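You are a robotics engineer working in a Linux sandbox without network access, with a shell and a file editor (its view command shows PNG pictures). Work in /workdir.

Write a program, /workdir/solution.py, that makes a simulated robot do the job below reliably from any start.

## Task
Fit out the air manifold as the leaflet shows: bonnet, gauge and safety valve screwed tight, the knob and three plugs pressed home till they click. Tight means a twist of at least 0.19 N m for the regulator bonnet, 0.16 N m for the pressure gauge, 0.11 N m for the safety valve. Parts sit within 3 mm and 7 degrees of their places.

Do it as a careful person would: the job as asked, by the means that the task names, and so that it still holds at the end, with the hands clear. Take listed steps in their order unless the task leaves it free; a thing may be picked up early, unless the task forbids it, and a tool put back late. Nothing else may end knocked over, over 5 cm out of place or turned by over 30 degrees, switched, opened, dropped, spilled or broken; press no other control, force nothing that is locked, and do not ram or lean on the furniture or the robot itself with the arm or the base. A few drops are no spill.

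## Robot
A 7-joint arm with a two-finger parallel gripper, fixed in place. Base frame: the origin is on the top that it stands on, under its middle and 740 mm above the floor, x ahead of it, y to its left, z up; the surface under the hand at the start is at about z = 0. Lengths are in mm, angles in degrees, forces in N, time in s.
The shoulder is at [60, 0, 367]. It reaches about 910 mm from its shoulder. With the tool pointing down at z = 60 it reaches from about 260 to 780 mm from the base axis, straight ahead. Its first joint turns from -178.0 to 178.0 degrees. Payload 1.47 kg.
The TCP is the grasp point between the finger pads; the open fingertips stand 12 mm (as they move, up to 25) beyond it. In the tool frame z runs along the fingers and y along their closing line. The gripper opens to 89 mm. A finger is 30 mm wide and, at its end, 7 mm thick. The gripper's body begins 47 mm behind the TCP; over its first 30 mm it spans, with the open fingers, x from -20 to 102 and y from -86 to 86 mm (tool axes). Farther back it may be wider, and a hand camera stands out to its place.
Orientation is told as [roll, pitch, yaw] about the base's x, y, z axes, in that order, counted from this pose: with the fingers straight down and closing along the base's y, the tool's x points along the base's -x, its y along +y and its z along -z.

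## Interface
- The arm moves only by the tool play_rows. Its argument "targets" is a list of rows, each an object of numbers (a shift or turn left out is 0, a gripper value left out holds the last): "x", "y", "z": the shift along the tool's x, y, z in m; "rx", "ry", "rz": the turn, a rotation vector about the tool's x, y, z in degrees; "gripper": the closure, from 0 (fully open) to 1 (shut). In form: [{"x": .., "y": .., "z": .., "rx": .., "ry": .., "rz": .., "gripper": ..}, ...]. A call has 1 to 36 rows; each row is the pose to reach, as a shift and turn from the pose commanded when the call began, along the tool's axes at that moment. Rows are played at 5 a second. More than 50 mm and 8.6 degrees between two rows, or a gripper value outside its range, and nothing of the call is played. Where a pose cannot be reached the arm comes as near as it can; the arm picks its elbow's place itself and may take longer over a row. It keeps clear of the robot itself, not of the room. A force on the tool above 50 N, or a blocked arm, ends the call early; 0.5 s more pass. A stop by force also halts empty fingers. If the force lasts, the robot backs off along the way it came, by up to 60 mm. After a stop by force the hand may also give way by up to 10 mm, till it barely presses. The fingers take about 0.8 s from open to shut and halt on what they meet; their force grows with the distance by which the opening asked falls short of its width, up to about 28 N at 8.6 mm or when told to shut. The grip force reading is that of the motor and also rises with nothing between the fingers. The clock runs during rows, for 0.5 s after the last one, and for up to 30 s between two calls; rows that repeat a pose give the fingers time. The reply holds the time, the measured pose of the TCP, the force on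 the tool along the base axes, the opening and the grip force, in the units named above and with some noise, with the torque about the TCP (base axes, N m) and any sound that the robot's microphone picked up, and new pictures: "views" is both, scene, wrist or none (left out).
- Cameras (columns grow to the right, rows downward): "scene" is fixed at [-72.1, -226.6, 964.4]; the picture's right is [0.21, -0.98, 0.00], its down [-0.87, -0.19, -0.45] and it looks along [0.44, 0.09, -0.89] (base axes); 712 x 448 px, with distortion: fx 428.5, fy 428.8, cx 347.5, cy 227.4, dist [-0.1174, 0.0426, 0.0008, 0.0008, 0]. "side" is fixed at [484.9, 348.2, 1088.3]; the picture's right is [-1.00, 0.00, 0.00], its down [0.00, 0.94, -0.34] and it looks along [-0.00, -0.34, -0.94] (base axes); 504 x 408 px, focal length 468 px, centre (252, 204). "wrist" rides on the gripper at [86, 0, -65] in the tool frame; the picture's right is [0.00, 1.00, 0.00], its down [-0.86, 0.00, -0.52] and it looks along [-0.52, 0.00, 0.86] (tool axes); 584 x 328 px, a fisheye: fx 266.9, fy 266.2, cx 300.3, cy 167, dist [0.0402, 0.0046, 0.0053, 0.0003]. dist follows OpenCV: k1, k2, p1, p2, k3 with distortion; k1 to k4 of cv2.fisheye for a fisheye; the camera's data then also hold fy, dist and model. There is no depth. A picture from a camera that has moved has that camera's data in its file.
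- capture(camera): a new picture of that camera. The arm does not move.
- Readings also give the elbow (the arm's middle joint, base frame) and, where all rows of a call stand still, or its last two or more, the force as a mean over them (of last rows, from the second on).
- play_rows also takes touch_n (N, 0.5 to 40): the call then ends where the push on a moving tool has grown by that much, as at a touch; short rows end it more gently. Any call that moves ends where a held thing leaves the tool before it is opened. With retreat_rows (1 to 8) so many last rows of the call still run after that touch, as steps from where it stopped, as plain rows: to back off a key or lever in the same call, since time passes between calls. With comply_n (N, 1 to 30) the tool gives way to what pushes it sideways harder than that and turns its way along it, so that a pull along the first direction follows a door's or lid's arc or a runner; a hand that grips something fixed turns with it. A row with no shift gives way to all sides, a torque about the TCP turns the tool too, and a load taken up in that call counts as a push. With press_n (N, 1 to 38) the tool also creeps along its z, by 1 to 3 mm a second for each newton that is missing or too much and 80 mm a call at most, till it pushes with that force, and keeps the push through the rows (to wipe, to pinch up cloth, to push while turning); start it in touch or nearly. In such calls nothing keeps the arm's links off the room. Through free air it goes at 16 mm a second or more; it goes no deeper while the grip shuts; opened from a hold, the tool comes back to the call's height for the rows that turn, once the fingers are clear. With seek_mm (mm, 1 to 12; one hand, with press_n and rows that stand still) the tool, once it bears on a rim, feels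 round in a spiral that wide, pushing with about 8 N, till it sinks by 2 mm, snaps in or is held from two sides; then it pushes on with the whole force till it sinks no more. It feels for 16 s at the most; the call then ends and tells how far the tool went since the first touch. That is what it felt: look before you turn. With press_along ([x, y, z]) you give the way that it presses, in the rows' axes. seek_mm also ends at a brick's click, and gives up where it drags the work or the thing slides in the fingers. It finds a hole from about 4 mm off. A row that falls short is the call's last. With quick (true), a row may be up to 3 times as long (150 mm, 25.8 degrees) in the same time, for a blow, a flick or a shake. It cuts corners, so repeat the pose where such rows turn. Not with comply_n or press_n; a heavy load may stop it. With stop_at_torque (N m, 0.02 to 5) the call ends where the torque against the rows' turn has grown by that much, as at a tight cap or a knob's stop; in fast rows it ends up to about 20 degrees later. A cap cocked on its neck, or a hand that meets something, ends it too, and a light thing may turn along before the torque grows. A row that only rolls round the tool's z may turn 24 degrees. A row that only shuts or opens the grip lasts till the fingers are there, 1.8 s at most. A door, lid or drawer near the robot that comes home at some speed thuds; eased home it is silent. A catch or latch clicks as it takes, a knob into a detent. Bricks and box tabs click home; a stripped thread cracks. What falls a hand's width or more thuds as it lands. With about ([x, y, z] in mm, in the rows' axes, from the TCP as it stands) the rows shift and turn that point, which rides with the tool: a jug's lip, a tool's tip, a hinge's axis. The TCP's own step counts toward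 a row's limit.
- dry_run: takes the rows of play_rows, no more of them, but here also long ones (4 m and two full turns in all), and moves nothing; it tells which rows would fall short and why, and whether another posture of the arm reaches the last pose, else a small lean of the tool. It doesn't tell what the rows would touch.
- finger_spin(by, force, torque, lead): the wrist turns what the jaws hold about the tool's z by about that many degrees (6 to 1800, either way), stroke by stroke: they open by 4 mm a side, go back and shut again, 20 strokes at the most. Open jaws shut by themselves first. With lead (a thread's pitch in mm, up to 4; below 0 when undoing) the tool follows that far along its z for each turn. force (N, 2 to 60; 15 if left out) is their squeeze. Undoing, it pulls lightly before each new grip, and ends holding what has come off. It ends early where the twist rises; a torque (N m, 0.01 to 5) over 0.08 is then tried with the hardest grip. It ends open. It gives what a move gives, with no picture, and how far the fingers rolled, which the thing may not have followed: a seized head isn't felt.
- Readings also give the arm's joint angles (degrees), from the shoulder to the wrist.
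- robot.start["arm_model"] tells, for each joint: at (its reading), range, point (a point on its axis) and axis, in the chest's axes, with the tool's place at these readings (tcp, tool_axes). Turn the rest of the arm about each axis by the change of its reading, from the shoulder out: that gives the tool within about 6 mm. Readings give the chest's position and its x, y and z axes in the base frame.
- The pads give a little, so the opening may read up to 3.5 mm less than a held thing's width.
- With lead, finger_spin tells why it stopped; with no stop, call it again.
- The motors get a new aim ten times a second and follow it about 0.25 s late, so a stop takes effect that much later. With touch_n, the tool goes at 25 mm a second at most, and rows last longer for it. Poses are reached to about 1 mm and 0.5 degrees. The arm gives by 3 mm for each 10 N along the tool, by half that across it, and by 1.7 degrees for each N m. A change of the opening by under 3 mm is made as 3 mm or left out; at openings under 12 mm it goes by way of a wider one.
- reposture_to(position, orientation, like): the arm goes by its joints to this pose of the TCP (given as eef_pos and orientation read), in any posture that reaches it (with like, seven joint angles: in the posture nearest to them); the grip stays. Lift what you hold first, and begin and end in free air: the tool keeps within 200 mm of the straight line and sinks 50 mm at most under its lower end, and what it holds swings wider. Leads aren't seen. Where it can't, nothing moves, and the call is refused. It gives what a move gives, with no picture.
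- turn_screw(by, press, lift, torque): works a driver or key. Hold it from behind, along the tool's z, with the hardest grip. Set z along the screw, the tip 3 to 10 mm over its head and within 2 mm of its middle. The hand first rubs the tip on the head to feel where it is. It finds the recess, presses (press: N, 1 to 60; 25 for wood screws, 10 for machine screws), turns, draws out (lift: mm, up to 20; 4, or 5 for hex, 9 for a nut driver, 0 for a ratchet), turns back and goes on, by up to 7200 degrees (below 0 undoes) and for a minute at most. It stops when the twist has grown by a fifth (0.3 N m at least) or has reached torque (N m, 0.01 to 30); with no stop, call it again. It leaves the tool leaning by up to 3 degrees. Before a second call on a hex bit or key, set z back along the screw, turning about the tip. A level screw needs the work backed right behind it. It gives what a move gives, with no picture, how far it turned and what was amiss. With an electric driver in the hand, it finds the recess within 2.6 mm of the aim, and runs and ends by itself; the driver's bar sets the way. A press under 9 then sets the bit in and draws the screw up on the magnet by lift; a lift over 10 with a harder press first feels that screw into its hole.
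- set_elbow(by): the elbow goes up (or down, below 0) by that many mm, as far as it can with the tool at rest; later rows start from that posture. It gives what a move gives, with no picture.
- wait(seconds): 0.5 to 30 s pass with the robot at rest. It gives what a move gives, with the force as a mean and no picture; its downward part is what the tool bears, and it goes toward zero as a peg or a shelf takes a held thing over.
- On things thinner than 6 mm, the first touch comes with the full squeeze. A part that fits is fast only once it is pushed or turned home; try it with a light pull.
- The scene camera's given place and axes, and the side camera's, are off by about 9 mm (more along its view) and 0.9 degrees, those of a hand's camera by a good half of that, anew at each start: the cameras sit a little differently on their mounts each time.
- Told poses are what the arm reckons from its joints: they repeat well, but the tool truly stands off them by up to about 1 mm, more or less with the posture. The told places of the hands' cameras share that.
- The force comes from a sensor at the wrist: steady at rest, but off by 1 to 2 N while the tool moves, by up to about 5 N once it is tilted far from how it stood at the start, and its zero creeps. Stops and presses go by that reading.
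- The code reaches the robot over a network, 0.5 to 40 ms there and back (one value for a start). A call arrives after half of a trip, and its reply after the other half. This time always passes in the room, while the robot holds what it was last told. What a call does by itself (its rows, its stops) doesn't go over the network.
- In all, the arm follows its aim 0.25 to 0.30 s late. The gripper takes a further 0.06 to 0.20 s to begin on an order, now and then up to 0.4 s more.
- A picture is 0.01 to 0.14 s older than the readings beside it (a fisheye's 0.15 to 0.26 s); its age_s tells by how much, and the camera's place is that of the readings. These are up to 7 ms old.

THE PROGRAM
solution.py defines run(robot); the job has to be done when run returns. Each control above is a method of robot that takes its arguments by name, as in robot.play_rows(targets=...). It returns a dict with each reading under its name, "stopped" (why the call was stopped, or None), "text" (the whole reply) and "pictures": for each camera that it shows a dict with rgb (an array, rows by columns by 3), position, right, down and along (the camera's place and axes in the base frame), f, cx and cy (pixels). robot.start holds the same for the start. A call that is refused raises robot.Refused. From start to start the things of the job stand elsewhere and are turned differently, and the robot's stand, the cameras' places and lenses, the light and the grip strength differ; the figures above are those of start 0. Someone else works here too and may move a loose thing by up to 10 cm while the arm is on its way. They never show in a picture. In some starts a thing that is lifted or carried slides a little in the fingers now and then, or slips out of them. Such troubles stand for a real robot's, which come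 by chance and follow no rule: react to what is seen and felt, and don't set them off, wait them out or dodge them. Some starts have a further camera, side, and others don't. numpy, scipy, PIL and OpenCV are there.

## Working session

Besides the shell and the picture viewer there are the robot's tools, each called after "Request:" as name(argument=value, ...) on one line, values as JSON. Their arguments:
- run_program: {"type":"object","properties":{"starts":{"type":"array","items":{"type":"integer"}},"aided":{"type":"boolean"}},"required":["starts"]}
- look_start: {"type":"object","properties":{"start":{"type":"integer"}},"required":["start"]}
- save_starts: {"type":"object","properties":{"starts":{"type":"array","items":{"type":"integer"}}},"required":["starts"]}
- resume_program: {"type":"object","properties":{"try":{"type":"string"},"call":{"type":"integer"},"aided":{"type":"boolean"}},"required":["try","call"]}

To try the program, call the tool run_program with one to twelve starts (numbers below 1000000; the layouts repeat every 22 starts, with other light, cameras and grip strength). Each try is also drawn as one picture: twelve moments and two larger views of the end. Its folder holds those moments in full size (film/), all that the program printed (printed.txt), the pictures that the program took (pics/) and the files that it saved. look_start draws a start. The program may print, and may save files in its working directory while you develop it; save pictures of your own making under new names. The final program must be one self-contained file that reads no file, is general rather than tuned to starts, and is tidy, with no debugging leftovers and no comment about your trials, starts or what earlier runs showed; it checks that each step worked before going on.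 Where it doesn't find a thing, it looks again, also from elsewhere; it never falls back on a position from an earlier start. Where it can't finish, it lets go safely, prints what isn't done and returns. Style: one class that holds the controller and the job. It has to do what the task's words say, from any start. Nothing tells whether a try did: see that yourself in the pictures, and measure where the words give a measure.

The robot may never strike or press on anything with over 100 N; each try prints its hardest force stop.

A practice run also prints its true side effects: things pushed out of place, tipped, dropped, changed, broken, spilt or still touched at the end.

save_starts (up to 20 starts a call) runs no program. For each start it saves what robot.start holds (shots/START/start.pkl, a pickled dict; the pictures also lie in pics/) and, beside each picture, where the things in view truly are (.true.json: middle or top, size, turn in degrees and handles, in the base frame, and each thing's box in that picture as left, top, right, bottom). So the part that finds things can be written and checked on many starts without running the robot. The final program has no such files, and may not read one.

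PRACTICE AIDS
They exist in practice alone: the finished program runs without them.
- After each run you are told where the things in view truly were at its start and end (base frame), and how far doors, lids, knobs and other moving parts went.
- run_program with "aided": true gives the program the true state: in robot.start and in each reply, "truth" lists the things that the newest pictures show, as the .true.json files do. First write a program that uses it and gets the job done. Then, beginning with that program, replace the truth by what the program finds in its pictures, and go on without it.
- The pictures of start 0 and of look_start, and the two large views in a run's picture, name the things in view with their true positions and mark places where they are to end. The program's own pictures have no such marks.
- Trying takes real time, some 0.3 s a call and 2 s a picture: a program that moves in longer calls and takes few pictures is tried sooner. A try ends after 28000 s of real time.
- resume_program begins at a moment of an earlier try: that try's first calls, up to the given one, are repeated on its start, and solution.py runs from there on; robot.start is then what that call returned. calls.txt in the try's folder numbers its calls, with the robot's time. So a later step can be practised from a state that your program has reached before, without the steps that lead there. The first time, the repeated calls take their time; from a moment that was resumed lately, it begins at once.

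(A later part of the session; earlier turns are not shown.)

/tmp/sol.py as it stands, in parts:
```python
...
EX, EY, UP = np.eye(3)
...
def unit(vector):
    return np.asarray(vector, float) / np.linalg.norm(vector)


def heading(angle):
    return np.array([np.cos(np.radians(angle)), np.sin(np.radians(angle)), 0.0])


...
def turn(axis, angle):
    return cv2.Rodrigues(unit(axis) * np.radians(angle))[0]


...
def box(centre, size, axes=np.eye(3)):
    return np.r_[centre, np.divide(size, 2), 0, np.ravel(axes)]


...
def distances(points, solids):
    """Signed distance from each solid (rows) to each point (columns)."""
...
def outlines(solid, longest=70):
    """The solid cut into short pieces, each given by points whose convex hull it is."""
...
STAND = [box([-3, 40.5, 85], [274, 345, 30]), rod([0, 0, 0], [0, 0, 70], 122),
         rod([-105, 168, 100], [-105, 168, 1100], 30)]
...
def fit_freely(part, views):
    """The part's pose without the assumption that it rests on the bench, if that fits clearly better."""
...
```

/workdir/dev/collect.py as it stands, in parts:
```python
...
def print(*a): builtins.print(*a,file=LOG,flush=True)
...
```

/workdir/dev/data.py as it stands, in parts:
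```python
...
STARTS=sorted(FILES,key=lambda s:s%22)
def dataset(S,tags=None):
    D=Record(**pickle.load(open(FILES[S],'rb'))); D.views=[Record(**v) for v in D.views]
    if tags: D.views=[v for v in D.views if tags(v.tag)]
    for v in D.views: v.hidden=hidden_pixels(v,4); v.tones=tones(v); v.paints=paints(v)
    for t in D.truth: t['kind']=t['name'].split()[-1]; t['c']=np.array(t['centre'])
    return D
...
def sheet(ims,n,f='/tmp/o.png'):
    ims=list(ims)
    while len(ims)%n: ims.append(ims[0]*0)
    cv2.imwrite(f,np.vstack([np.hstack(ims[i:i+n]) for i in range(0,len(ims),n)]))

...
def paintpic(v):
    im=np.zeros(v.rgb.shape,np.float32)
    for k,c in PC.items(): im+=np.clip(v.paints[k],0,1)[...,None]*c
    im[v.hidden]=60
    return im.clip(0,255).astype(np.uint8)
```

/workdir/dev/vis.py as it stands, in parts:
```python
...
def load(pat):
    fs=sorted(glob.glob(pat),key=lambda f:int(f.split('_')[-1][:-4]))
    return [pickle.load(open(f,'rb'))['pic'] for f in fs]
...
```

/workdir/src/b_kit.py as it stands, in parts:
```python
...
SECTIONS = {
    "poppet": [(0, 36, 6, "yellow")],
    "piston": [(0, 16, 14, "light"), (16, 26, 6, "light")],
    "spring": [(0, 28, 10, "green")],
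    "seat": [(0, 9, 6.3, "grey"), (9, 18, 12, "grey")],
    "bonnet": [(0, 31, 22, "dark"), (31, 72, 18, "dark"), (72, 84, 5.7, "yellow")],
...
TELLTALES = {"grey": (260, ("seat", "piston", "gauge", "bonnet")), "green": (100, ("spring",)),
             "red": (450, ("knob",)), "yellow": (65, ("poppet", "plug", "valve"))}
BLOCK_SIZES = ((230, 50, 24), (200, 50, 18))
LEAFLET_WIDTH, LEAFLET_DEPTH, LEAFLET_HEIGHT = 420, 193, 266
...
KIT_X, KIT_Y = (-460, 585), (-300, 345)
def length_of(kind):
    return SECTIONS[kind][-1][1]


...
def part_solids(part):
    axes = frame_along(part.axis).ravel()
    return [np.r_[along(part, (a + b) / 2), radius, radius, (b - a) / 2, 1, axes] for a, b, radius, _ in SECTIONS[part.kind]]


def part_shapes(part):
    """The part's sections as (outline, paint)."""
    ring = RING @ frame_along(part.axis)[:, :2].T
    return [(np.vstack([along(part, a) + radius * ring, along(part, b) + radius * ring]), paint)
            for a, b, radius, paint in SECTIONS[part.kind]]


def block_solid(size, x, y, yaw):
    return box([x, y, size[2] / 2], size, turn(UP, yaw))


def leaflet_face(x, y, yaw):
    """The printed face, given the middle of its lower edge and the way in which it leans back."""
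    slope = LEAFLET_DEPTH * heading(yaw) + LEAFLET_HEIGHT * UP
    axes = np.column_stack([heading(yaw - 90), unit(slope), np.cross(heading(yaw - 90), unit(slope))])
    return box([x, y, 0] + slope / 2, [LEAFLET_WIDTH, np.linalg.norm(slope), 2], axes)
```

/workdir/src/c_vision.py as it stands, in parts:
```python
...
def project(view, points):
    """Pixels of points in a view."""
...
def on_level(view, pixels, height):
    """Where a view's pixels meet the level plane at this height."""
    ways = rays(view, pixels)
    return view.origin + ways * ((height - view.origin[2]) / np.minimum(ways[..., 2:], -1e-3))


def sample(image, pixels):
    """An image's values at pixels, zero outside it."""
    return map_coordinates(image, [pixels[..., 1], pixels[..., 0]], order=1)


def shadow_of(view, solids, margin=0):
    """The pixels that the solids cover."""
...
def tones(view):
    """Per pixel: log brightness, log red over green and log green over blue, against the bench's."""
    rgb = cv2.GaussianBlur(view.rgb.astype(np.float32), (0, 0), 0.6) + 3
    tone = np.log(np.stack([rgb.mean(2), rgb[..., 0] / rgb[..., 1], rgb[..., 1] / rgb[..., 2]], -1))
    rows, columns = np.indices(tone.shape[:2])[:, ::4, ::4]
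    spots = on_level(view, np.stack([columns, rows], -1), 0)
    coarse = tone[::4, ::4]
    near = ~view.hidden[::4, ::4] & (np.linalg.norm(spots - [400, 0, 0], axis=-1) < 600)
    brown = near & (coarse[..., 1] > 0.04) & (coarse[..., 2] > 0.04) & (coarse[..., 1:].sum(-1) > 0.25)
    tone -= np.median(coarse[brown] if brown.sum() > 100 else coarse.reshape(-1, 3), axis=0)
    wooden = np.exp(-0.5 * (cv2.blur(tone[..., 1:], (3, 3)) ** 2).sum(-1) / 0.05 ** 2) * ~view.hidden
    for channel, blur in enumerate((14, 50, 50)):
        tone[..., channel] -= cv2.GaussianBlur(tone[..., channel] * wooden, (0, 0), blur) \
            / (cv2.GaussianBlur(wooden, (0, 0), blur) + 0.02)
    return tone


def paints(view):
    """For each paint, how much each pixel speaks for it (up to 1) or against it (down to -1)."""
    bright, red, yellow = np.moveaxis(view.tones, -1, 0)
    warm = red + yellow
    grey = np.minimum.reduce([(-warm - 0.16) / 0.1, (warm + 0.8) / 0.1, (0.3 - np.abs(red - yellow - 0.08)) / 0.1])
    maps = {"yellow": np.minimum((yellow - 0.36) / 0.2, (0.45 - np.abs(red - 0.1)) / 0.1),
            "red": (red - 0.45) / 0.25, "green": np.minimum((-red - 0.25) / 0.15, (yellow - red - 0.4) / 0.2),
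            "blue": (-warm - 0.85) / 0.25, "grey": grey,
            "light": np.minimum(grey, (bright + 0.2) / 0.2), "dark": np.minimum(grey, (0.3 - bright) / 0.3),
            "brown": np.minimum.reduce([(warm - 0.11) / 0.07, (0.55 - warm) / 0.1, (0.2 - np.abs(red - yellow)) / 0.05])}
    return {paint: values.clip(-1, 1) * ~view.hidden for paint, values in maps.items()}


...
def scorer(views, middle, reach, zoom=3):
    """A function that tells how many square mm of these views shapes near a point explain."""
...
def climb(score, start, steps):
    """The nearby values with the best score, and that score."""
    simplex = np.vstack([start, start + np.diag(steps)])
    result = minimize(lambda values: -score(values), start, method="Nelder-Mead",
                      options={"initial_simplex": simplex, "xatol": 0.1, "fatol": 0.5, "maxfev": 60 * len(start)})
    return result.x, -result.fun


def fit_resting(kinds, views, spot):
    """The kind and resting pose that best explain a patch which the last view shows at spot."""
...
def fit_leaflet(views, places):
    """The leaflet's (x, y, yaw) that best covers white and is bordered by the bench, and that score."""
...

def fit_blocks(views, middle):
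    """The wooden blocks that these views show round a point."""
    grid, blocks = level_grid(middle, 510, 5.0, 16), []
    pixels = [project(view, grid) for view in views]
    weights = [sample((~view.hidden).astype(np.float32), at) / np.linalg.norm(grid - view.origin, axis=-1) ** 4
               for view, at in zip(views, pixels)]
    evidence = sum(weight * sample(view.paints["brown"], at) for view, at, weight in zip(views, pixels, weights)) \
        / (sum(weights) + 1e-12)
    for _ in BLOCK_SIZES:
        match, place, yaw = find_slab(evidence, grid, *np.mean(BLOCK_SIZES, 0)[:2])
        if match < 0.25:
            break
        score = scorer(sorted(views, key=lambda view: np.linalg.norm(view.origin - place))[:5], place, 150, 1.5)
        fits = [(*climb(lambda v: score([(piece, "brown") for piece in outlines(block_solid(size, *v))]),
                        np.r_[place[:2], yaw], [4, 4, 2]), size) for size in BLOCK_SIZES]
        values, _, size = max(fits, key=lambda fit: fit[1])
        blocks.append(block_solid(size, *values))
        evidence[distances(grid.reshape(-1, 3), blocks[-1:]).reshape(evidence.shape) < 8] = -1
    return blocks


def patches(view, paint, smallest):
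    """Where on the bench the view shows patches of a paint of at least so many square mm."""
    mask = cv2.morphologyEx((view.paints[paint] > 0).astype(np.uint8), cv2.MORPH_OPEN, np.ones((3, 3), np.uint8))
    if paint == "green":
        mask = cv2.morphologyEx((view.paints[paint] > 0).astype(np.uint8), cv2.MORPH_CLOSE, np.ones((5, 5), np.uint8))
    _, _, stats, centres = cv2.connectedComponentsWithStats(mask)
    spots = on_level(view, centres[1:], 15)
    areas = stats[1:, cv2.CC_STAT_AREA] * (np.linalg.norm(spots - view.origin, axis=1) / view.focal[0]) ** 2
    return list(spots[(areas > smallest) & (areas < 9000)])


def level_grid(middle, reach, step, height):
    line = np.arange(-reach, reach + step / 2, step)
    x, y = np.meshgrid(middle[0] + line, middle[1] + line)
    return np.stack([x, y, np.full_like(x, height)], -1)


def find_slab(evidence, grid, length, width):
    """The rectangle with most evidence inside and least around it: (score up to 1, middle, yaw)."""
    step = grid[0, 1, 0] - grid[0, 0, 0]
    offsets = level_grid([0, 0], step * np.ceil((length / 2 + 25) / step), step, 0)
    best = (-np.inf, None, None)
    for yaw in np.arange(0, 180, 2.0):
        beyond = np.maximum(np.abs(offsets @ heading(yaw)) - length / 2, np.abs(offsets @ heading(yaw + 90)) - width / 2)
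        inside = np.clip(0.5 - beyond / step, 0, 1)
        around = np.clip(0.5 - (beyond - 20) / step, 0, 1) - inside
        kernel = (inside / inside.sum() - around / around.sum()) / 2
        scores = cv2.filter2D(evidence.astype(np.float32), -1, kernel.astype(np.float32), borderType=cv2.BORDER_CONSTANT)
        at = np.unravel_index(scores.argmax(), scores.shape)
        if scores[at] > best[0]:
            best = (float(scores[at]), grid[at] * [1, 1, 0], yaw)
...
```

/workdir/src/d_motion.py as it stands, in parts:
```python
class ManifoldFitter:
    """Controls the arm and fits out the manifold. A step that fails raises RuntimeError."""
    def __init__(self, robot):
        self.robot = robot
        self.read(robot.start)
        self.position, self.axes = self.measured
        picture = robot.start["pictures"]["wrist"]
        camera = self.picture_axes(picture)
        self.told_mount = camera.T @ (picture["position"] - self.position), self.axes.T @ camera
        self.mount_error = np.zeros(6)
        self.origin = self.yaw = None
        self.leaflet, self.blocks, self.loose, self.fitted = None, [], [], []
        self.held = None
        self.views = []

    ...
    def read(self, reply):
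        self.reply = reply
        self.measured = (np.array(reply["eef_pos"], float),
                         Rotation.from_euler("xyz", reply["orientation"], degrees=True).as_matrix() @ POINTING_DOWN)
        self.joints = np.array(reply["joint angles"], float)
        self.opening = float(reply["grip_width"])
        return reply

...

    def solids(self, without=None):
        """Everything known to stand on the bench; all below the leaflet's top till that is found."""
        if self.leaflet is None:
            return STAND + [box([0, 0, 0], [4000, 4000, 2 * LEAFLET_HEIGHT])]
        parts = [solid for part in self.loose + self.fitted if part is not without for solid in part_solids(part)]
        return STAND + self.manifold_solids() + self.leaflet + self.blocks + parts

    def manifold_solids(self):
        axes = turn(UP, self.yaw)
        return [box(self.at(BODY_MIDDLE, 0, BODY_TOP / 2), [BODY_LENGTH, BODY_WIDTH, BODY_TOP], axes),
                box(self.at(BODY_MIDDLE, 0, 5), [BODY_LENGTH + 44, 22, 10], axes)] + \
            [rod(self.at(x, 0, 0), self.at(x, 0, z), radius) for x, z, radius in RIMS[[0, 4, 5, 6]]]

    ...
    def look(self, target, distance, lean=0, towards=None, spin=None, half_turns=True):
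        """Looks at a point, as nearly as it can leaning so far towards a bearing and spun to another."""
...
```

View /tmp/o.png

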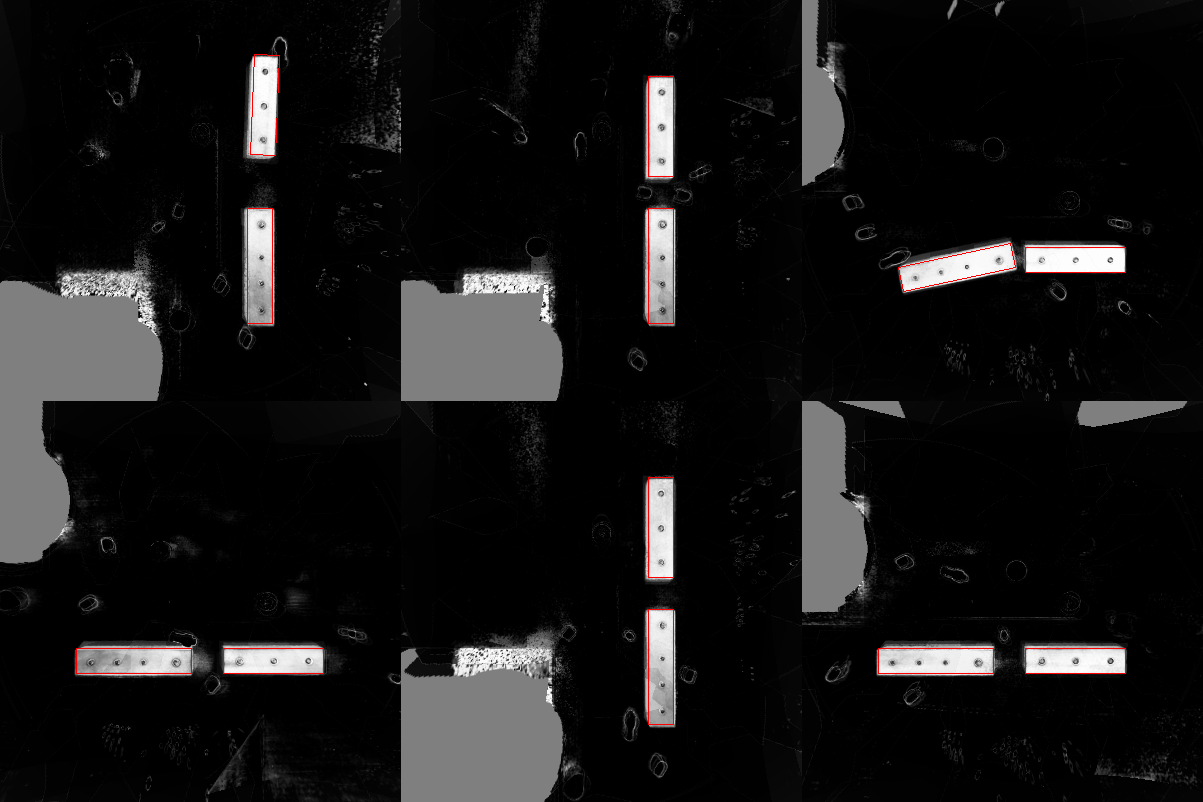

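```bash
cd /workdir && python3 - <<'E'
s=open('src/c_vision.py').read()
old=s[s.index('def fit_blocks'):s.index('def patches')]
new='''def fit_blocks(views, middle):
    """The wooden blocks that these views show round a point."""
    grid, places = level_grid(middle, 510, 5.0, 16), []
    pixels = [project(view, grid) for view in views]
    weights = [sample((~view.hidden).astype(np.float32), at) * (300 / np.linalg.norm(grid - view.origin, axis=-1)) ** 4
               for view, at in zip(views, pixels)]
    evidence = sum(weight * sample(view.paints["brown"], at) for view, at, weight in zip(views, pixels, weights))
    evidence /= sum(weights) + 0.2
    taken = STAND
    for _ in BLOCK_SIZES:
        evidence[distances(grid.reshape(-1, 3), taken).min(0).reshape(evidence.shape) < 8] = -1
        place, yaw = find_slab(evidence, grid, *np.mean(BLOCK_SIZES, 0)[:2])[1:]
        taken = [block_solid(BLOCK_SIZES[-1], *place[:2], yaw)]
        clearest = np.argsort([-weight[distances(grid.reshape(-1, 3), taken).reshape(weight.shape) < 30].min()
                               for weight in weights])[:4]
        score = scorer([views[index] for index in clearest], place, 150, 1.5)
        places.append([climb(lambda v: score([(piece, "brown") for piece in outlines(block_solid(size, *v))]),
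                             np.r_[place[:2], yaw], [4, 4, 2]) for size in BLOCK_SIZES])
    if places[0][1][1] + places[1][0][1] > places[0][0][1] + places[1][1][1]:
        places.reverse()
    return [block_solid(size, *fits[index][0]) for index, (size, fits) in enumerate(zip(BLOCK_SIZES, places))]


'''
s=s.replace(old,new)
old=s[s.index('def patches'):s.index('def level_grid')]
new='''def patches(view, paint, smallest):
    """Where on the bench the view shows patches of a paint of at least so many square mm, largest first."""
    mask = (view.paints[paint] > 0).astype(np.uint8)
    mask = cv2.morphologyEx(mask, cv2.MORPH_CLOSE if paint == "green" else cv2.MORPH_OPEN, np.ones((3, 3), np.uint8))
    _, _, stats, centres = cv2.connectedComponentsWithStats(mask)
    spots = on_level(view, centres[1:], 15)
    areas = stats[1:, cv2.CC_STAT_AREA] * (np.linalg.norm(spots - view.origin, axis=1) / view.focal[0]) ** 2
    return [spots[index] for index in np.argsort(-areas) if smallest < areas[index] < 7000]


def without(view, gone, behind=False):
    """The view with no evidence in some pixels, and with none against a paint in some others."""
    kept = {paint: np.where(behind, values.clip(0), values) * ~gone for paint, values in view.paints.items()}
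    return Record(**{**vars(view), "paints": kept, "hidden": view.hidden | gone})


def sight(view, part):
    """How well a view shows a part's place: 1 for all of it from 200 mm above."""
    points = np.vstack([shape for shape, _ in part_shapes(part)])
    way = view.origin - part.middle
    shown = sample((~view.hidden).astype(np.float32), project(view, points)).mean()
    return shown ** 3 * 200 / np.linalg.norm(way) * unit(way)[2]


def match(view, part):
    """How much of a part's outline has the right paint in a view, from -1 to 1."""
    return scorer([view], part.middle, length_of(part.kind) * 0.75 + 15)(part_shapes(part), True)


'''
s=s.replace(old,new)
open('src/c_vision.py','w').write(s)

s=open('src/d_motion.py').read()
s=s.replace("self.leaflet, self.blocks, self.loose, self.fitted = None, [], [], []","self.side = None\n        self.leaflet, self.bounds, self.blocks, self.loose, self.fitted = [], [], [], [], []")
s=s.replace("if self.leaflet is None:","if not self.leaflet:").replace("self.leaflet + self.blocks + parts","self.leaflet + self.bounds + self.blocks + parts")
s=s.replace("def solids(self, without=None):","def solids(self, but=None):").replace("if part is not without for","if part is not but for")
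open('src/d_motion.py','w').write(s)
E
cat > src/e_scene.py <<'E'

    # ------------------------------------------------------------------------------ the bench

    def find_leaflet(self):
        """Finds the leaflet from above; the bench behind it and beyond the kit is kept out of."""
        for x, y in [(0, 150), (250, 150), (122, -150), (0, -150), (250, -150), (122, 200)]:
            self.look(self.at(x, y, 0), 430, spin=self.yaw + 90)
            if len(self.views) > 3 and self.place_leaflet():
                return
        raise RuntimeError("the leaflet was not found")

    def place_leaflet(self):
        places = [(*self.at(x, side * y, 0)[:2], self.yaw + side * 90 + skew) for side in (1, -1)
                  for x in range(-100, 401, 25) for y in range(200, 281, 20) for skew in (-10, -5, 0, 5, 10)]
        place, score = fit_leaflet(self.views, places)
        if score < 2200:
            return False
        face, axes = leaflet_face(*place), turn(UP, self.yaw)
        back = box(face[:3] + heading(place[2]) * LEAFLET_DEPTH * 0.6, [LEAFLET_DEPTH * 0.6, LEAFLET_WIDTH, LEAFLET_HEIGHT],
                   turn(UP, place[2]))
        self.leaflet = [face + np.r_[0, 0, 0, 6, 4, 4, np.zeros(10)], back]
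        self.side = np.sign(heading(place[2]) @ axes[:, 1])
        self.bounds = [box(self.at(0, self.side * (KIT_Y[1] + 500), 0), [3000, 1000, 2 * LEAFLET_HEIGHT + 20], axes),
                       box(self.at(0, self.side * (KIT_Y[1] + 605), 0), [3000, 1000, 3000], axes),
                       box(self.at(KIT_X[0] - 500, 0, 0), [1000, 3000, 3000], axes),
                       box(self.at(KIT_X[1] + 600, 0, 0), [1000, 3000, 240], axes)]
        return True

    def in_kit_area(self, point):
        x, y, _ = (point - self.origin) @ turn(UP, self.yaw)
        return KIT_X[0] < x < KIT_X[1] and KIT_Y[0] < self.side * y < KIT_Y[1]

    def cleared(self, view):
        """The view without the things that are not loose parts."""
        fixed = self.manifold_solids() + self.leaflet[:1] + [solid for part in self.fitted for solid in part_solids(part)]
        return without(view, shadow_of(view, fixed, 2), shadow_of(view, self.blocks, 1))

    def scan(self, view):
        """Brings the list of loose parts up to date with what a view shows."""
        view = rest = self.cleared(view)
        self.loose = [part for part in self.loose if sight(view, part) < 0.9 * part.sight
                      and (sight(view, part) < 0.25 or match(view, part) > 0.3)]
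        for part in self.loose:
            rest = without(rest, shadow_of(view, part_solids(part), 3))
        for paint, (smallest, kinds) in TELLTALES.items():
            tried = []
            while True:
                spots = [spot for spot in patches(rest, paint, smallest) if self.in_kit_area(spot)
                         and np.linalg.norm(spot - view.origin) < 520 and unit(view.origin - spot)[2] > 0.5
                         and all(np.linalg.norm(spot - other) > 5 for other in tried)]
                if not spots:
                    break
                tried.append(spots[0])
                part = fit_resting(kinds, [rest], spots[0])
                part.sight = sight(view, part)
                if part.match > 0.35:
                    self.loose.append(part)
                    rest = without(rest, shadow_of(view, part_solids(part), 2))
E
cat > dev/fake.py <<'E'
from data import *
def fake(D):
    f=ManifoldFitter.__new__(ManifoldFitter)
    f.origin,f.yaw,f.mount_error,f.told_mount=D.origin,D.yaw,D.mount_error,D.told_mount
    f.leaflet,f.bounds,f.blocks,f.loose,f.fitted=[],[],[],[],[]; f.held=None; f.opening=89.
    f.views=[v for v in D.views if v.tag in('find','high')]
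    assert f.place_leaflet()
    f.blocks=fit_blocks([v for v in D.views if v.tag in('find','high','calib','survey')],f.at(122,0,0))
    return f
E
cat > /tmp/t3.py <<'E'
import sys; sys.path.insert(0,'/workdir/dev')
from fake import *
from multiprocessing import Pool
def one(S):
    out=[]
    D=dataset(S,lambda t:t in('find','high','calib','survey')); t0=time.time(); f=fake(D); t1=time.time()
    be=[]
    for b in f.blocks:
        t=min([t for t in D.truth if t['kind']=='block'],key=lambda t:np.linalg.norm(t['c']-b[:3]))
        be.append((round(np.linalg.norm(t['c']-b[:3]),1),t['size'][0]==2*b[3]))
    for v in D.views:
        if v.tag=='survey': f.scan(v)
    t2=time.time()
    T=[t for t in D.truth if t['kind'] in SECTIONS and f.in_kit_area(t['c'])]; used=set(); errs=[]
    for t in T:
        c=[(np.linalg.norm(p.middle-t['c']),i) for i,p in enumerate(f.loose) if p.kind==t['kind']]
        if c and min(c)[0]<15: used.add(min(c)[1]); errs.append(round(min(c)[0],1))
        else: out.append(f"   MISSING {t['kind']} {t['c']} tilt {t['tilt']}")
    for i,p in enumerate(f.loose):
        if i not in used: out.append(f"   EXTRA {p.kind} {p.middle.round()} match {p.match:.2f} sight {p.sight:.2f} score {p.score:.0f}")
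    pickle.dump(dict(origin=f.origin,yaw=f.yaw,leaflet=f.leaflet,bounds=f.bounds,blocks=f.blocks,side=f.side,loose=[vars(p) for p in f.loose],told_mount=f.told_mount,mount_error=f.mount_error),open(f'/tmp/world{S}.pkl','wb'))
    return '\n'.join([f"S{S} L{S%22} t {t1-t0:.1f} {t2-t1:.1f} blocks {[(float(a),bool(b)) for a,b in be]} n {len(T)} err max {max(errs)} med {np.median(errs):.1f}"]+out)
with Pool(2) as p:
    for r in p.imap(one,STARTS): print(r,flush=True)
E
OMP_NUM_THREADS=1 python3 /tmp/t3.py
```

```text
S0 L0 t 2.1 2.3 blocks [(0.3, True), (1.2, True)] n 11 err max 3.9 med 0.6
S23 L1 t 2.0 2.5 blocks [(0.7, True), (1.2, True)] n 11 err max 2.6 med 0.7
S24 L2 t 2.0 2.0 blocks [(0.3, True), (1.9, True)] n 11 err max 2.3 med 0.9
S25 L3 t 1.9 2.2 blocks [(1.0, True), (1.2, True)] n 11 err max 1.1 med 0.8
S26 L4 t 2.5 2.2 blocks [(1.4, True), (0.9, True)] n 11 err max 5.9 med 0.9
   MISSING gauge [675. 323.  21.] tilt 0
S27 L5 t 2.3 2.5 blocks [(2.9, True), (2.7, True)] n 11 err max 2.7 med 1.3
S28 L6 t 2.5 3.6 blocks [(0.4, True), (1.6, True)] n 11 err max 2.7 med 1.5
S7 L7 t 2.3 2.5 blocks [(1.2, True), (2.2, True)] n 11 err max 3.7 med 1.9
   MISSING piston [202. 579.  13.] tilt 0
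   EXTRA seat [204. 578.   9.] match 0.89 sight 0.51 score 492
S30 L8 t 2.0 2.7 blocks [(2.1, True), (2.2, True)] n 11 err max 2.5 med 0.9
S31 L9 t 2.1 3.2 blocks [(1.4, True), (1.5, True)] n 11 err max 2.1 med 0.9
   MISSING poppet [416. 483.  18.] tilt 0
   EXTRA piston [540. 334.  14.] match 0.37 sight 0.00 score 312
   EXTRA poppet [419. 496.   6.] match 0.48 sight 0.32 score 224
S32 L10 t 1.9 3.0 blocks [(0.9, True), (1.7, True)] n 11 err max 1.6 med 0.7
S33 L11 t 1.9 2.1 blocks [(1.5, True), (1.5, True)] n 11 err max 3.2 med 0.7
S12 L12 t 2.1 2.8 blocks [(2.5, True), (1.3, True)] n 11 err max 3.0 med 1.6
   EXTRA piston [553. -74.  14.] match 0.43 sight 0.01 score 340
S35 L13 t 2.0 3.1 blocks [(2.1, True), (2.3, True)] n 11 err max 4.9 med 1.0
S36 L14 t 2.6 2.1 blocks [(1.1, True), (0.7, True)] n 12 err max 1.9 med 0.9
   MISSING gauge [553. 335.  21.] tilt 0
   MISSING valve [561.  -1.  11.] tilt 94
   EXTRA plug [564.  -3.   9.] match 0.39 sight 0.01 score 233
S37 L15 t 2.3 2.6 blocks [(0.7, True), (0.4, True)] n 11 err max 4.2 med 0.9
S38 L16 t 2.1 2.7 blocks [(2.7, True), (3.4, True)] n 11 err max 2.0 med 0.9
S39 L17 t 1.8 2.4 blocks [(1.9, True), (2.6, True)] n 11 err max 2.2 med 0.7
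S40 L18 t 2.2 2.4 blocks [(1.9, True), (1.6, True)] n 11 err max 1.5 med 1.0
S41 L19 t 2.3 2.9 blocks [(0.7, True), (0.7, True)] n 11 err max 5.6 med 0.7
   EXTRA piston [574. -44.  14.] match 0.44 sight 0.01 score 360
S42 L20 t 2.4 2.5 blocks [(2.4, True), (2.5, True)] n 11 err max 1.5 med 0.9
   EXTRA piston [468. -71.  14.] match 0.56 sight 0.13 score 493
S43 L21 t 2.2 2.4 blocks [(2.3, True), (3.0, True)] n 11 err max 1.6 med 0.6
   MISSING plug [405.  33.  27.] tilt 0
   EXTRA valve [412.  35.  12.] match 0.54 sight 0.47 score 634
```

```bash
cd /workdir && cat >> dev/fake.py <<'E'
def world(S):
    W=pickle.load(open(f'/tmp/world{S}.pkl','rb')); f=ManifoldFitter.__new__(ManifoldFitter)
    vars(f).update(W); f.loose=[Record(**p) for p in W['loose']]; f.fitted=[]; f.held=None; f.opening=89.; f.views=[]
    return f
E
cat > /tmp/t4.py <<'E'
import sys; sys.path.insert(0,'/workdir/dev')
from fake import *
from multiprocessing import Pool
def one(S):
    out=[]; res=[]
    D=dataset(S,lambda t:t.split()[-1] in SECTIONS); f=world(S)
    for v in D.views:
        k=v.tag.split()[-1]; c=on_level(v,v.centre,15)
        T=[t for t in v.truth if t['name']==v.tag]
        if not T: out.append(f'  no truth {k}'); continue
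        t=min(T,key=lambda t:np.linalg.norm(t['centre']-c)); tc=np.array(t['centre'])
        f.scan(v)
        p=min(f.loose,key=lambda p:np.linalg.norm(p.middle-tc))
        t0=time.time(); q=fit_freely(p,[f.cleared(v)]); dt=time.time()-t0
        e=p.middle-tc; tilt=np.degrees(np.arccos(p.axis[2]))
        res.append((k,np.linalg.norm(e[:2]),p.match))
        if p.kind!=k or np.linalg.norm(e)>2 or abs(tilt-t['tilt'])>6 or q is not p or p.match<0.6:
            out.append(f"  {k}->{p.kind} at {tc} err {e} tilt {t['tilt']}->{tilt:.0f} match {p.match:.2f} sight {p.sight:.2f}"+('' if q is p else f" FREE err {q.middle-tc} tilt {np.degrees(np.arccos(q.axis[2])):.0f} match {q.match:.2f} {dt:.1f}s"))
    return '\n'.join([f"S{S} L{S%22} "+' '.join(sorted(p.kind[:3] for p in f.loose))]+out),res
R=[]
with Pool(2) as p:
    for r,res in p.imap(one,STARTS): print(r,flush=True); R+=res
for k in SECTIONS:
    a=np.array([r[1:] for r in R if r[0]==k]); print(k,len(a),'err',np.percentile(a[:,0],[50,90,100]),'match',np.percentile(a[:,1],[0,10,50]))
E
OMP_NUM_THREADS=1 python3 /tmp/t4.py
```

```text
S0 L0 bon gau gau kno pis pis plu plu plu pop sea spr val
  bonnet->bonnet at [ 842. -142.   21.] err [-0.75  1.92 -0.04] tilt 95->95 match 0.75 sight 1.00
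  spring->spring at [568.  90.  14.] err [-0.6   0.14  0.  ] tilt 0->0 match 0.44 sight 1.00
S23 L1 bon gau kno pis plu plu plu pop sea spr val
  poppet->poppet at [829. 130.  18.] err [-0.28 -0.13  0.  ] tilt 0->0 match 0.99 sight 1.00 FREE err [ 0.22 -0.42 24.45] tilt 2 match 0.89 0.1s
  bonnet->bonnet at [684. 375.  21.] err [-4.81  0.02 -0.04] tilt 95->95 match 0.66 sight 1.00
  spring->spring at [423. 245.  14.] err [-0.78 -0.84  0.  ] tilt 0->0 match 0.48 sight 1.00 FREE err [-0.51 -1.07 12.87] tilt 2 match 0.49 0.1s
S24 L2 bon gau kno pis plu plu plu pop sea spr val
  spring->spring at [624.  20.  14.] err [0.35 0.01 0.  ] tilt 0->0 match 0.46 sight 1.00
S25 L3 bon gau kno pis plu plu plu pop sea spr val
  spring->spring at [ 467. -151.   14.] err [0.64 0.03 0.  ] tilt 0->0 match 0.48 sight 1.00
S26 L4 bon gau kno pis plu plu plu pop sea spr val
  valve->valve at [595. 366.  17.] err [ 0.52 -0.07 -5.49] tilt 65->94 match 0.73 sight 0.98 FREE err [ 1.14 -0.66 -4.65] tilt 64 match 0.91 0.5s
  poppet->poppet at [445. 307.  18.] err [0.26 0.7  0.  ] tilt 0->0 match 0.98 sight 0.89 FREE err [ 0.26  0.67 19.53] tilt 4 match 0.83 0.1s
  spring->spring at [322. 374.  14.] err [1.   0.05 0.  ] tilt 0->0 match 0.45 sight 1.00
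S27 L5 bon gau kno pis plu plu plu pop sea spr val
  spring->spring at [690. 362.  14.] err [ 1.17 -0.92  0.  ] tilt 0->0 match 0.55 sight 1.00 FREE err [ 1.54 -0.76 11.26] tilt 2 match 0.54 0.1s
S28 L6 bon gau kno pis plu plu plu pop sea spr val
  spring->spring at [402. 503.  14.] err [-1.19  0.06  0.  ] tilt 0->0 match 0.60 sight 1.00
  valve->valve at [375. 654.  11.] err [-1.9   0.61  0.51] tilt 94->94 match 0.94 sight 1.00
S7 L7 bon gau kno plu plu plu pop sea sea spr val
  spring->spring at [434. 645.  14.] err [ 0.76 -1.12  0.  ] tilt 0->0 match 0.52 sight 1.00 FREE err [ 0.44 -1.99 13.41] tilt 4 match 0.53 0.1s
S30 L8 bon gau kno pis plu plu plu pop sea sea spr val
  plug->plug at [440.  40.   9.] err [ 13.19 -16.2    0.  ] tilt 90->90 match 0.76 sight 0.91 FREE err [-1.26  0.52 19.77] tilt 64 match 0.81 0.2s
  spring->spring at [610. 299.  14.] err [ 0.05 -0.15  0.  ] tilt 0->0 match 0.53 sight 1.00 FREE err [-0.24 -1.08 10.57] tilt 4 match 0.53 0.1s
S31 L9 bon gau kno pis pis plu plu plu pop sea spr val
  bonnet->bonnet at [131. 569.  21.] err [ 0.57  2.09 -0.04] tilt 95->95 match 0.85 sight 1.00
  spring->spring at [ 85. 397.  14.] err [0.2  0.63 0.  ] tilt 0->0 match 0.53 sight 1.00 FREE err [ 0.67  0.05 12.82] tilt 3 match 0.53 0.1s
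  piston->piston at [ 88. 463.  13.] err [-0.49  0.56  0.  ] tilt 0->0 match 1.00 sight 1.00 FREE err [-0.58  0.3  13.07] tilt 3 match 0.95 0.1s
S32 L10 bon gau kno pis plu plu plu sea sea spr val
  spring->spring at [534. 434.  14.] err [ 0.91 -0.38  0.  ] tilt 0->0 match 0.56 sight 1.00 FREE err [ 1.4  -0.63 12.92] tilt 3 match 0.55 0.1s
S33 L11 bon gau kno pis plu plu plu pop sea spr val
  bonnet->bonnet at [ 725. -398.   21.] err [-0.54 -1.98 -0.04] tilt 95->95 match 0.61 sight 1.00
  spring->spring at [469.  50.  14.] err [0.32 0.07 0.  ] tilt 0->0 match 0.39 sight 1.00 FREE err [ 0.78 -0.17 10.29] tilt 3 match 0.40 0.1s
S12 L12 bon gau kno pis pis plu plu plu pop sea spr val
  spring->spring at [788. 342.  14.] err [-1.47 -0.96  0.  ] tilt 0->0 match 0.74 sight 1.00 FREE err [-1.06 -1.13 11.79] tilt 2 match 0.72 0.1s
  plug->plug at [550. 308.   9.] err [-2.41 -1.08  0.  ] tilt 90->90 match 0.86 sight 1.00
  piston->piston at [687. 488.  13.] err [-1.67 -1.28  0.  ] tilt 0->0 match 0.71 sight 1.00
  poppet->poppet at [446. 413.  18.] err [-1.63 -1.3   0.  ] tilt 0->0 match 0.91 sight 1.00
  plug->plug at [400. 383.   9.] err [-1.92 -2.06  0.  ] tilt 90->90 match 0.86 sight 1.00
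  bonnet->bonnet at [402. 500.  21.] err [-3.1  -0.89 -0.04] tilt 95->95 match 0.80 sight 1.00
S35 L13 bon gau kno pis plu plu plu pop sea spr val
  bonnet->bonnet at [ 811. -332.   21.] err [-2.88  0.95 -0.04] tilt 95->95 match 0.72 sight 1.00
  gauge->gauge at [ 323. -111.   21.] err [ 0.64  0.54 -0.5 ] tilt 0->0 match 0.50 sight 1.00
  spring->spring at [ 661. -214.   14.] err [0.44 0.55 0.  ] tilt 0->0 match 0.54 sight 1.00 FREE err [ 0.59  0.03 14.62] tilt 4 match 0.56 0.1s
S36 L14 bon gau kno pis plu plu plu pop sea spr val
  spring->spring at [680. 421.  14.] err [-0.4  -0.82  0.  ] tilt 0->0 match 0.54 sight 1.00 FREE err [ 0.2  -1.13  9.82] tilt 4 match 0.54 0.1s
S37 L15 bon gau kno pis plu plu plu pop sea spr val
  bonnet->bonnet at [728. 345.  21.] err [-1.82  1.43 -0.04] tilt 95->95 match 0.62 sight 1.00
  spring->spring at [561. 352.  14.] err [-0.12  0.03  0.  ] tilt 0->0 match 0.48 sight 1.00
S38 L16 bon gau kno pis plu plu plu pop sea sea spr val
  spring->spring at [560. 397.  14.] err [ 0.63 -0.07  0.  ] tilt 0->0 match 0.52 sight 1.00 FREE err [ 1.54 -0.63 11.27] tilt 5 match 0.53 0.1s
S39 L17 bon gau kno plu plu plu pop sea sea spr val
  piston->seat at [345. 603.  13.] err [-114.86  -38.28   -4.  ] tilt 0->180 match 0.88 sight 0.73
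  spring->spring at [126. 413.  14.] err [ 0.03 -0.41  0.  ] tilt 0->0 match 0.54 sight 1.00
S40 L18 bon gau kno pis plu plu plu pop sea spr val
S41 L19 bon gau kno pis plu plu plu pop sea sea sea spr val
  spring->spring at [736. 369.  14.] err [-0.88 -0.23  0.  ] tilt 0->0 match 0.60 sight 1.00 FREE err [-0.11 -0.8   9.71] tilt 5 match 0.59 0.1s
  bonnet->bonnet at [396. 495.  21.] err [ 0.11 -2.21 -0.04] tilt 95->95 match 0.79 sight 1.00
S42 L20 bon gau kno pis pis plu plu plu pop sea spr val
  seat->seat at [617. 278.   9.] err [ 0.01 -0.46  0.  ] tilt 0->0 match 0.58 sight 1.00
  spring->spring at [706. 329.  14.] err [0.23 0.24 0.  ] tilt 0->0 match 0.63 sight 1.00 FREE err [ 0.51  0.27 12.68] tilt 1 match 0.62 0.1s
S43 L21 bon gau kno pis plu plu plu pop sea spr val val
  plug->valve at [405.  33.  27.] err [ -1.57  -6.96 -15.49] tilt 0->94 match 0.45 sight 0.93
poppet 21 err [0.72 1.19 2.08] match [0.67 0.86 0.95]
piston 20 err [  0.76   1.7  121.07] match [0.71 0.75 0.95]
spring 20 err [0.69 1.37 1.75] match [0.39 0.45 0.53]
seat 20 err [0.62 1.59 1.87] match [0.58 0.88 0.97]
bonnet 22 err [1.68 2.96 4.81] match [0.61 0.63 0.79]
knob 21 err [0.57 0.8  1.54] match [0.9  0.91 0.93]
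gauge 21 err [0.75 1.57 1.9 ] match [0.5  0.73 0.82]
valve 20 err [0.67 1.32 1.99] match [0.73 0.87 0.9 ]
plug 63 err [ 0.63  1.56 20.89] match [0.45 0.86 0.89]
```

```bash
cd /workdir && cat >> dev/fake.py <<'E'
def crop(v,c,parts=(),half=40,k=3,paint=False):
    px=project(v,np.array(c,float)); s=v.focal[0]/np.linalg.norm(c-v.origin); z=k/s
    M=np.c_[np.eye(2)*z,half*k-px*z]
    im=cv2.warpAffine(paintpic(v) if paint else v.rgb[...,::-1].copy(),M,(2*half*k,)*2,flags=cv2.INTER_CUBIC)
    for p in parts:
        for pts,_ in part_shapes(p):
            cv2.polylines(im,[cv2.convexHull(np.int32((project(v,pts)*z+M[:,2])*16))],True,(255,255,0),1,cv2.LINE_AA,4)
    return im
E
cat > /tmp/t5.py <<'E'
import sys; sys.path.insert(0,'/workdir/dev')
from fake import *
ims=[]
for S,k,c in [(23,'bonnet',None),(35,'bonnet',None),(33,'bonnet',None),(33,'spring',None),(7,'piston',None),(39,'piston',None),(42,'seat',None),(35,'gauge',None),(30,'plug',(440,40,9)),(43,'plug',(405,33,27)),(26,'valve',None),(32,'poppet',None)]:
    D=dataset(S,lambda t:t.split()[-1]==k); f=world(S)
    if not D.views: print('none',S,k); continue
    v=D.views[0] if c is None else min(D.views,key=lambda v:np.linalg.norm(on_level(v,v.centre,15)-c))
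    c=on_level(v,v.centre,15); f.loose=[]; f.scan(v)
    print(S,k,[t for t in v.truth if t['name']==v.tag and np.linalg.norm(t['centre']-c)<99])
    ims+=[crop(v,c,f.loose,50),crop(f.cleared(v),c,f.loose,50,paint=True)]
sheet(ims,6)
E
python3 /tmp/t5.py
```

```text
23 bonnet [{'name': 'regulator bonnet', 'centre': [684.0, 375.0, 21.0], 'size': [45.0, 45.0, 84.0], 'yaw': -78.0, 'tilt': 95, 'foot_top_z': [-5.0, 47.0]}]
35 bonnet [{'name': 'regulator bonnet', 'centre': [811.0, -332.0, 21.0], 'size': [45.0, 45.0, 84.0], 'yaw': -111.0, 'tilt': 95, 'foot_top_z': [-5.0, 47.0]}]
33 bonnet [{'name': 'regulator bonnet', 'centre': [725.0, -398.0, 21.0], 'size': [45.0, 45.0, 84.0], 'yaw': 140.0, 'tilt': 95, 'foot_top_z': [-5.0, 47.0]}]
33 spring [{'name': 'coil spring', 'centre': [469.0, 50.0, 14.0], 'size': [20.0, 20.0, 28.0], 'yaw': -20.0, 'tilt': 0, 'foot_top_z': [0.0, 28.0], 'kind': 'spring', 'c': array([469.,  50.,  14.])}]
7 piston [{'name': 'nylon piston', 'centre': [202.0, 579.0, 13.0], 'size': [28.0, 28.0, 26.0], 'yaw': 53.0, 'tilt': 0, 'foot_top_z': [0.0, 26.0]}]
39 piston [{'name': 'nylon piston', 'centre': [345.0, 603.0, 13.0], 'size': [28.0, 28.0, 26.0], 'yaw': -32.0, 'tilt': 0, 'foot_top_z': [0.0, 26.0]}]
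42 seat [{'name': 'spring seat', 'centre': [617.0, 278.0, 9.0], 'size': [24.0, 24.0, 18.0], 'yaw': 123.0, 'tilt': 0, 'foot_top_z': [0.0, 18.0]}]
35 gauge [{'name': 'pressure gauge', 'centre': [323.0, -111.0, 21.0], 'size': [44.0, 44.0, 41.0], 'yaw': 32.0, 'tilt': 0, 'foot_top_z': [0.0, 41.0]}]
30 plug [{'name': 'blanking plug', 'centre': [440.0, 40.0, 9.0], 'size': [18.0, 18.0, 39.0], 'yaw': 129.0, 'tilt': 90, 'foot_top_z': [0.0, 18.0]}]
43 plug [{'name': 'blanking plug', 'centre': [405.0, 33.0, 27.0], 'size': [18.0, 18.0, 39.0], 'yaw': 122.0, 'tilt': 0, 'foot_top_z': [7.0, 46.0]}]
26 valve [{'name': 'safety valve', 'centre': [595.0, 366.0, 17.0], 'size': [23.0, 23.0, 52.0], 'yaw': 151.0, 'tilt': 65, 'foot_top_z': [-6.0, 40.0]}]
32 poppet [{'name': 'valve poppet', 'centre': [770.0, 173.0, 18.0], 'size': [12.0, 12.0, 36.0], 'yaw': -24.0, 'tilt': 0, 'foot_top_z': [0.0, 36.0]}]
```

View /tmp/o.png

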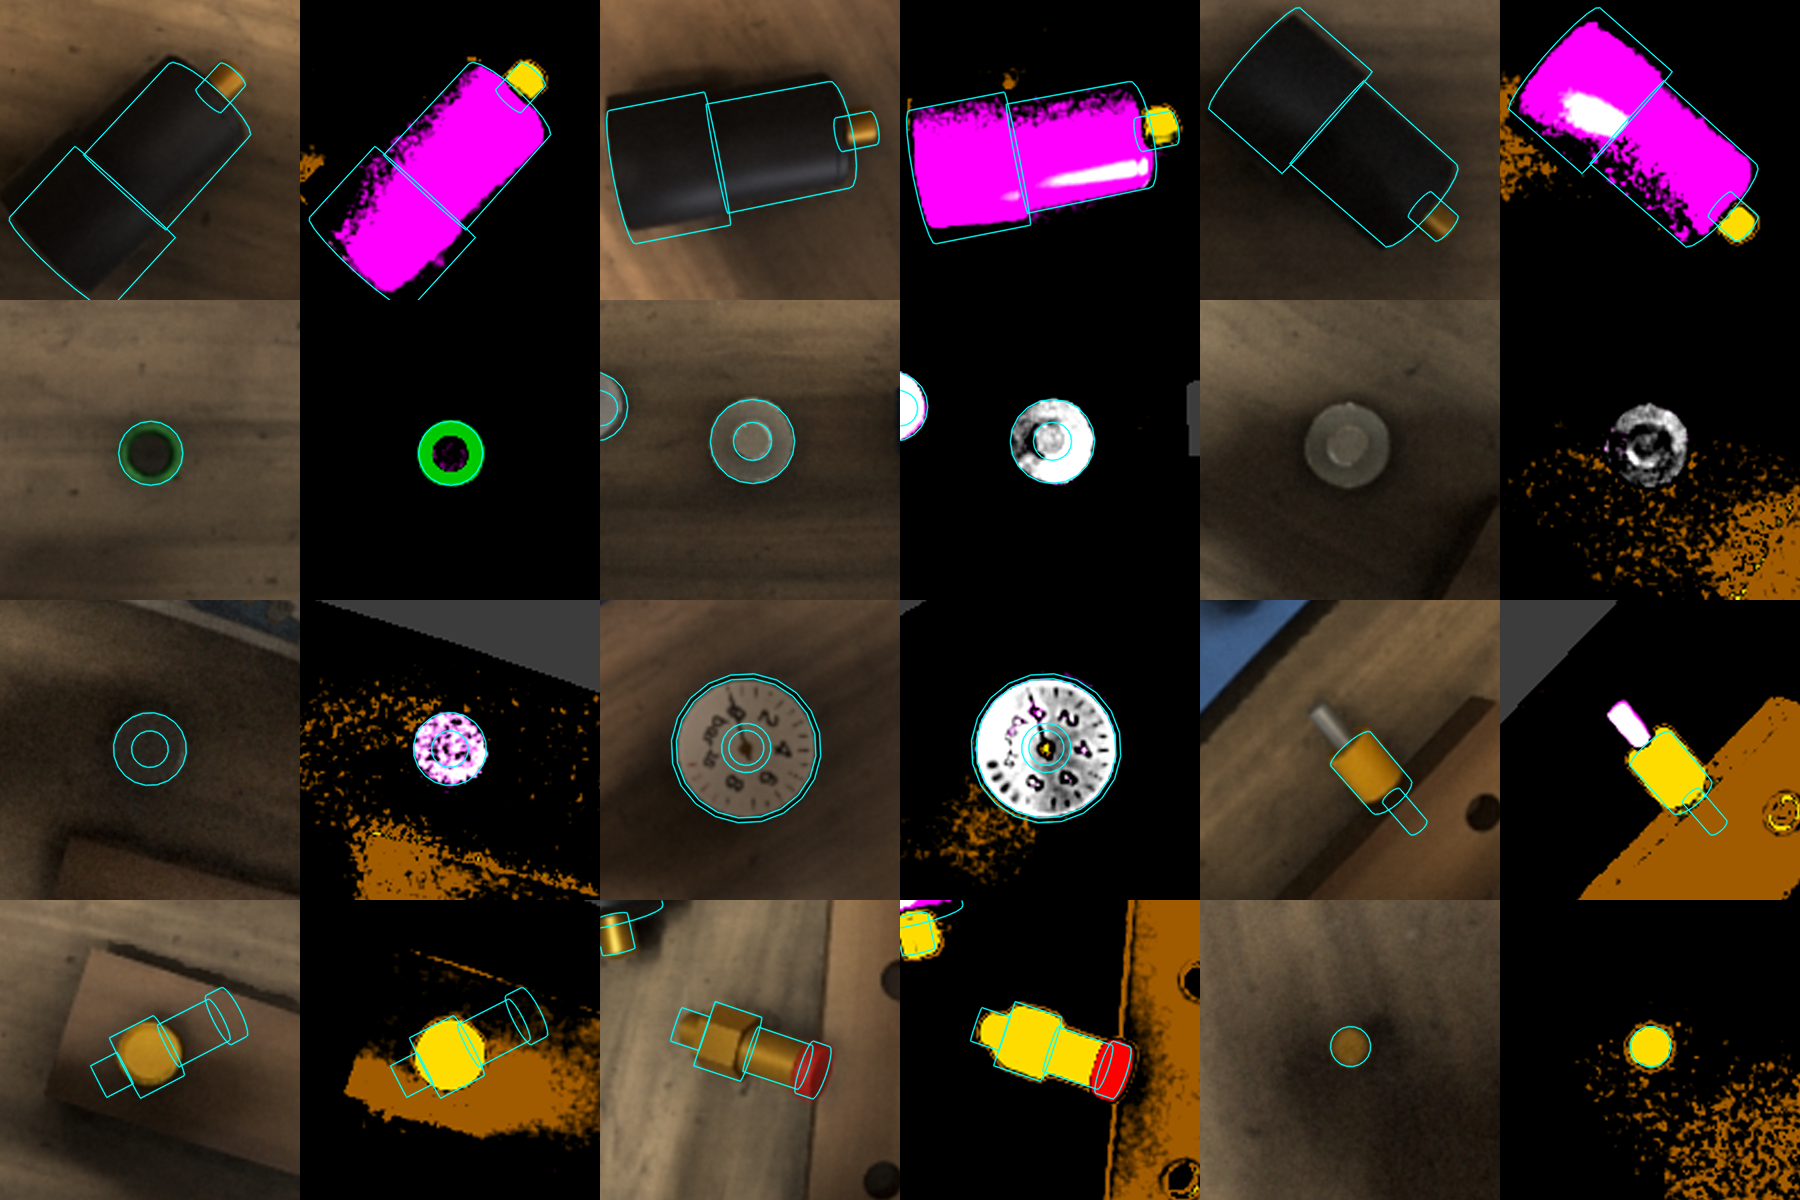

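```bash
cd /workdir && python3 - <<'E'
s=open('src/c_vision.py').read()
old=s[s.index("    wooden = np.exp"):s.index("def paints")]
new='''    for blurs in [(14, 50, 50), (14, 24, 24), (10, 16, 16)]:
        wooden = np.exp(-0.5 * (cv2.blur(tone[..., 1:], (3, 3)) ** 2).sum(-1) / 0.045 ** 2) * ~view.hidden
        for channel, blur in enumerate(blurs):
            tone[..., channel] -= cv2.GaussianBlur(tone[..., channel] * wooden, (0, 0), blur) \\
                / (cv2.GaussianBlur(wooden, (0, 0), blur) + 0.03)
    return tone


'''
s=s.replace(old,new)
open('src/c_vision.py','w').write(s)
E
cat > /tmp/t6.py <<'E'
import sys; sys.path.insert(0,'/workdir/dev')
from fake import *
from multiprocessing import Pool
def one(S):
    D=dataset(S,lambda t:t.split()[-1] in ('piston','seat','bonnet','gauge') or t=='survey'); R=[]
    for v in D.views:
        c=on_level(v,v.centre,15)
        for t in v.truth:
            k=t['name'].split()[-1]; tc=np.array(t['centre'])
            if k not in('piston','seat','bonnet','gauge') or np.linalg.norm(tc-c)>150 or (k!='bonnet' and t['tilt']%180>2): continue
            r=dict(piston=11,seat=9,bonnet=10,gauge=17)[k]; z=dict(piston=16,seat=18,bonnet=30,gauge=41)[k]
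            g=level_grid(tc,r,1.5,z).reshape(-1,3); g=g[np.linalg.norm(g[:,:2]-tc[:2],axis=1)<r]; px=project(v,g)
            if sample(v.hidden.astype(np.float32),px).max()>0 or sample(np.ones(v.hidden.shape),px).min()<1: continue
            b,r_,y=[sample(v.tones[...,i],px) for i in range(3)]
            R.append((k,v.tag=='survey',np.median(b),np.median(r_+y),np.median(r_-y),S))
    return R
with Pool(2) as p: R=sum(p.map(one,STARTS),[])
im=np.full((600,900,3),255,np.uint8)
col=dict(piston=(0,0,255),seat=(0,160,0),bonnet=(0,0,0),gauge=(255,0,0))
for k,s,b,w,d,S in R: cv2.circle(im,(int(450+b*200),int(100-w*600)),4,col[k],1 if s else -1)
for b in np.arange(-2,2.1,.5): cv2.line(im,(int(450+b*200),0),(int(450+b*200),600),(200,200,200)); cv2.putText(im,str(b),(int(450+b*200),590),0,.5,(0,0,0))
for w in np.arange(-.8,.1,.1): cv2.line(im,(0,int(100-w*600)),(900,int(100-w*600)),(200,200,200)); cv2.putText(im,'%.1f'%w,(0,int(100-w*600)),0,.5,(0,0,0))
cv2.imwrite('/tmp/o.png',im)
E
OMP_NUM_THREADS=1 python3 /tmp/t6.py
```

```text
(no output)
```

View /tmp/o.png

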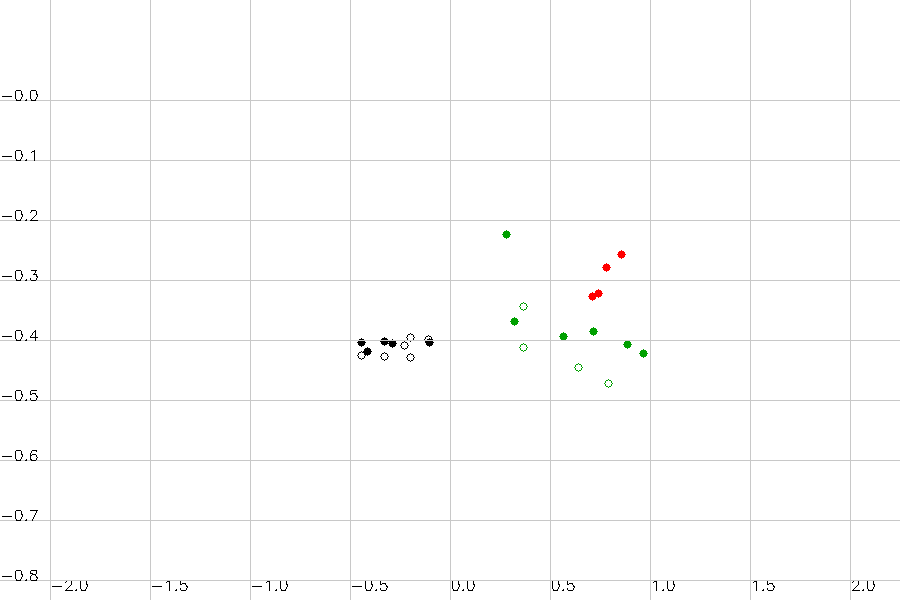

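```bash
cd /workdir && sed -i 's/px).min()<1:/px).min()<.9:/' /tmp/t6.py && OMP_NUM_THREADS=1 python3 /tmp/t6.py
```

```text
(no output)
```

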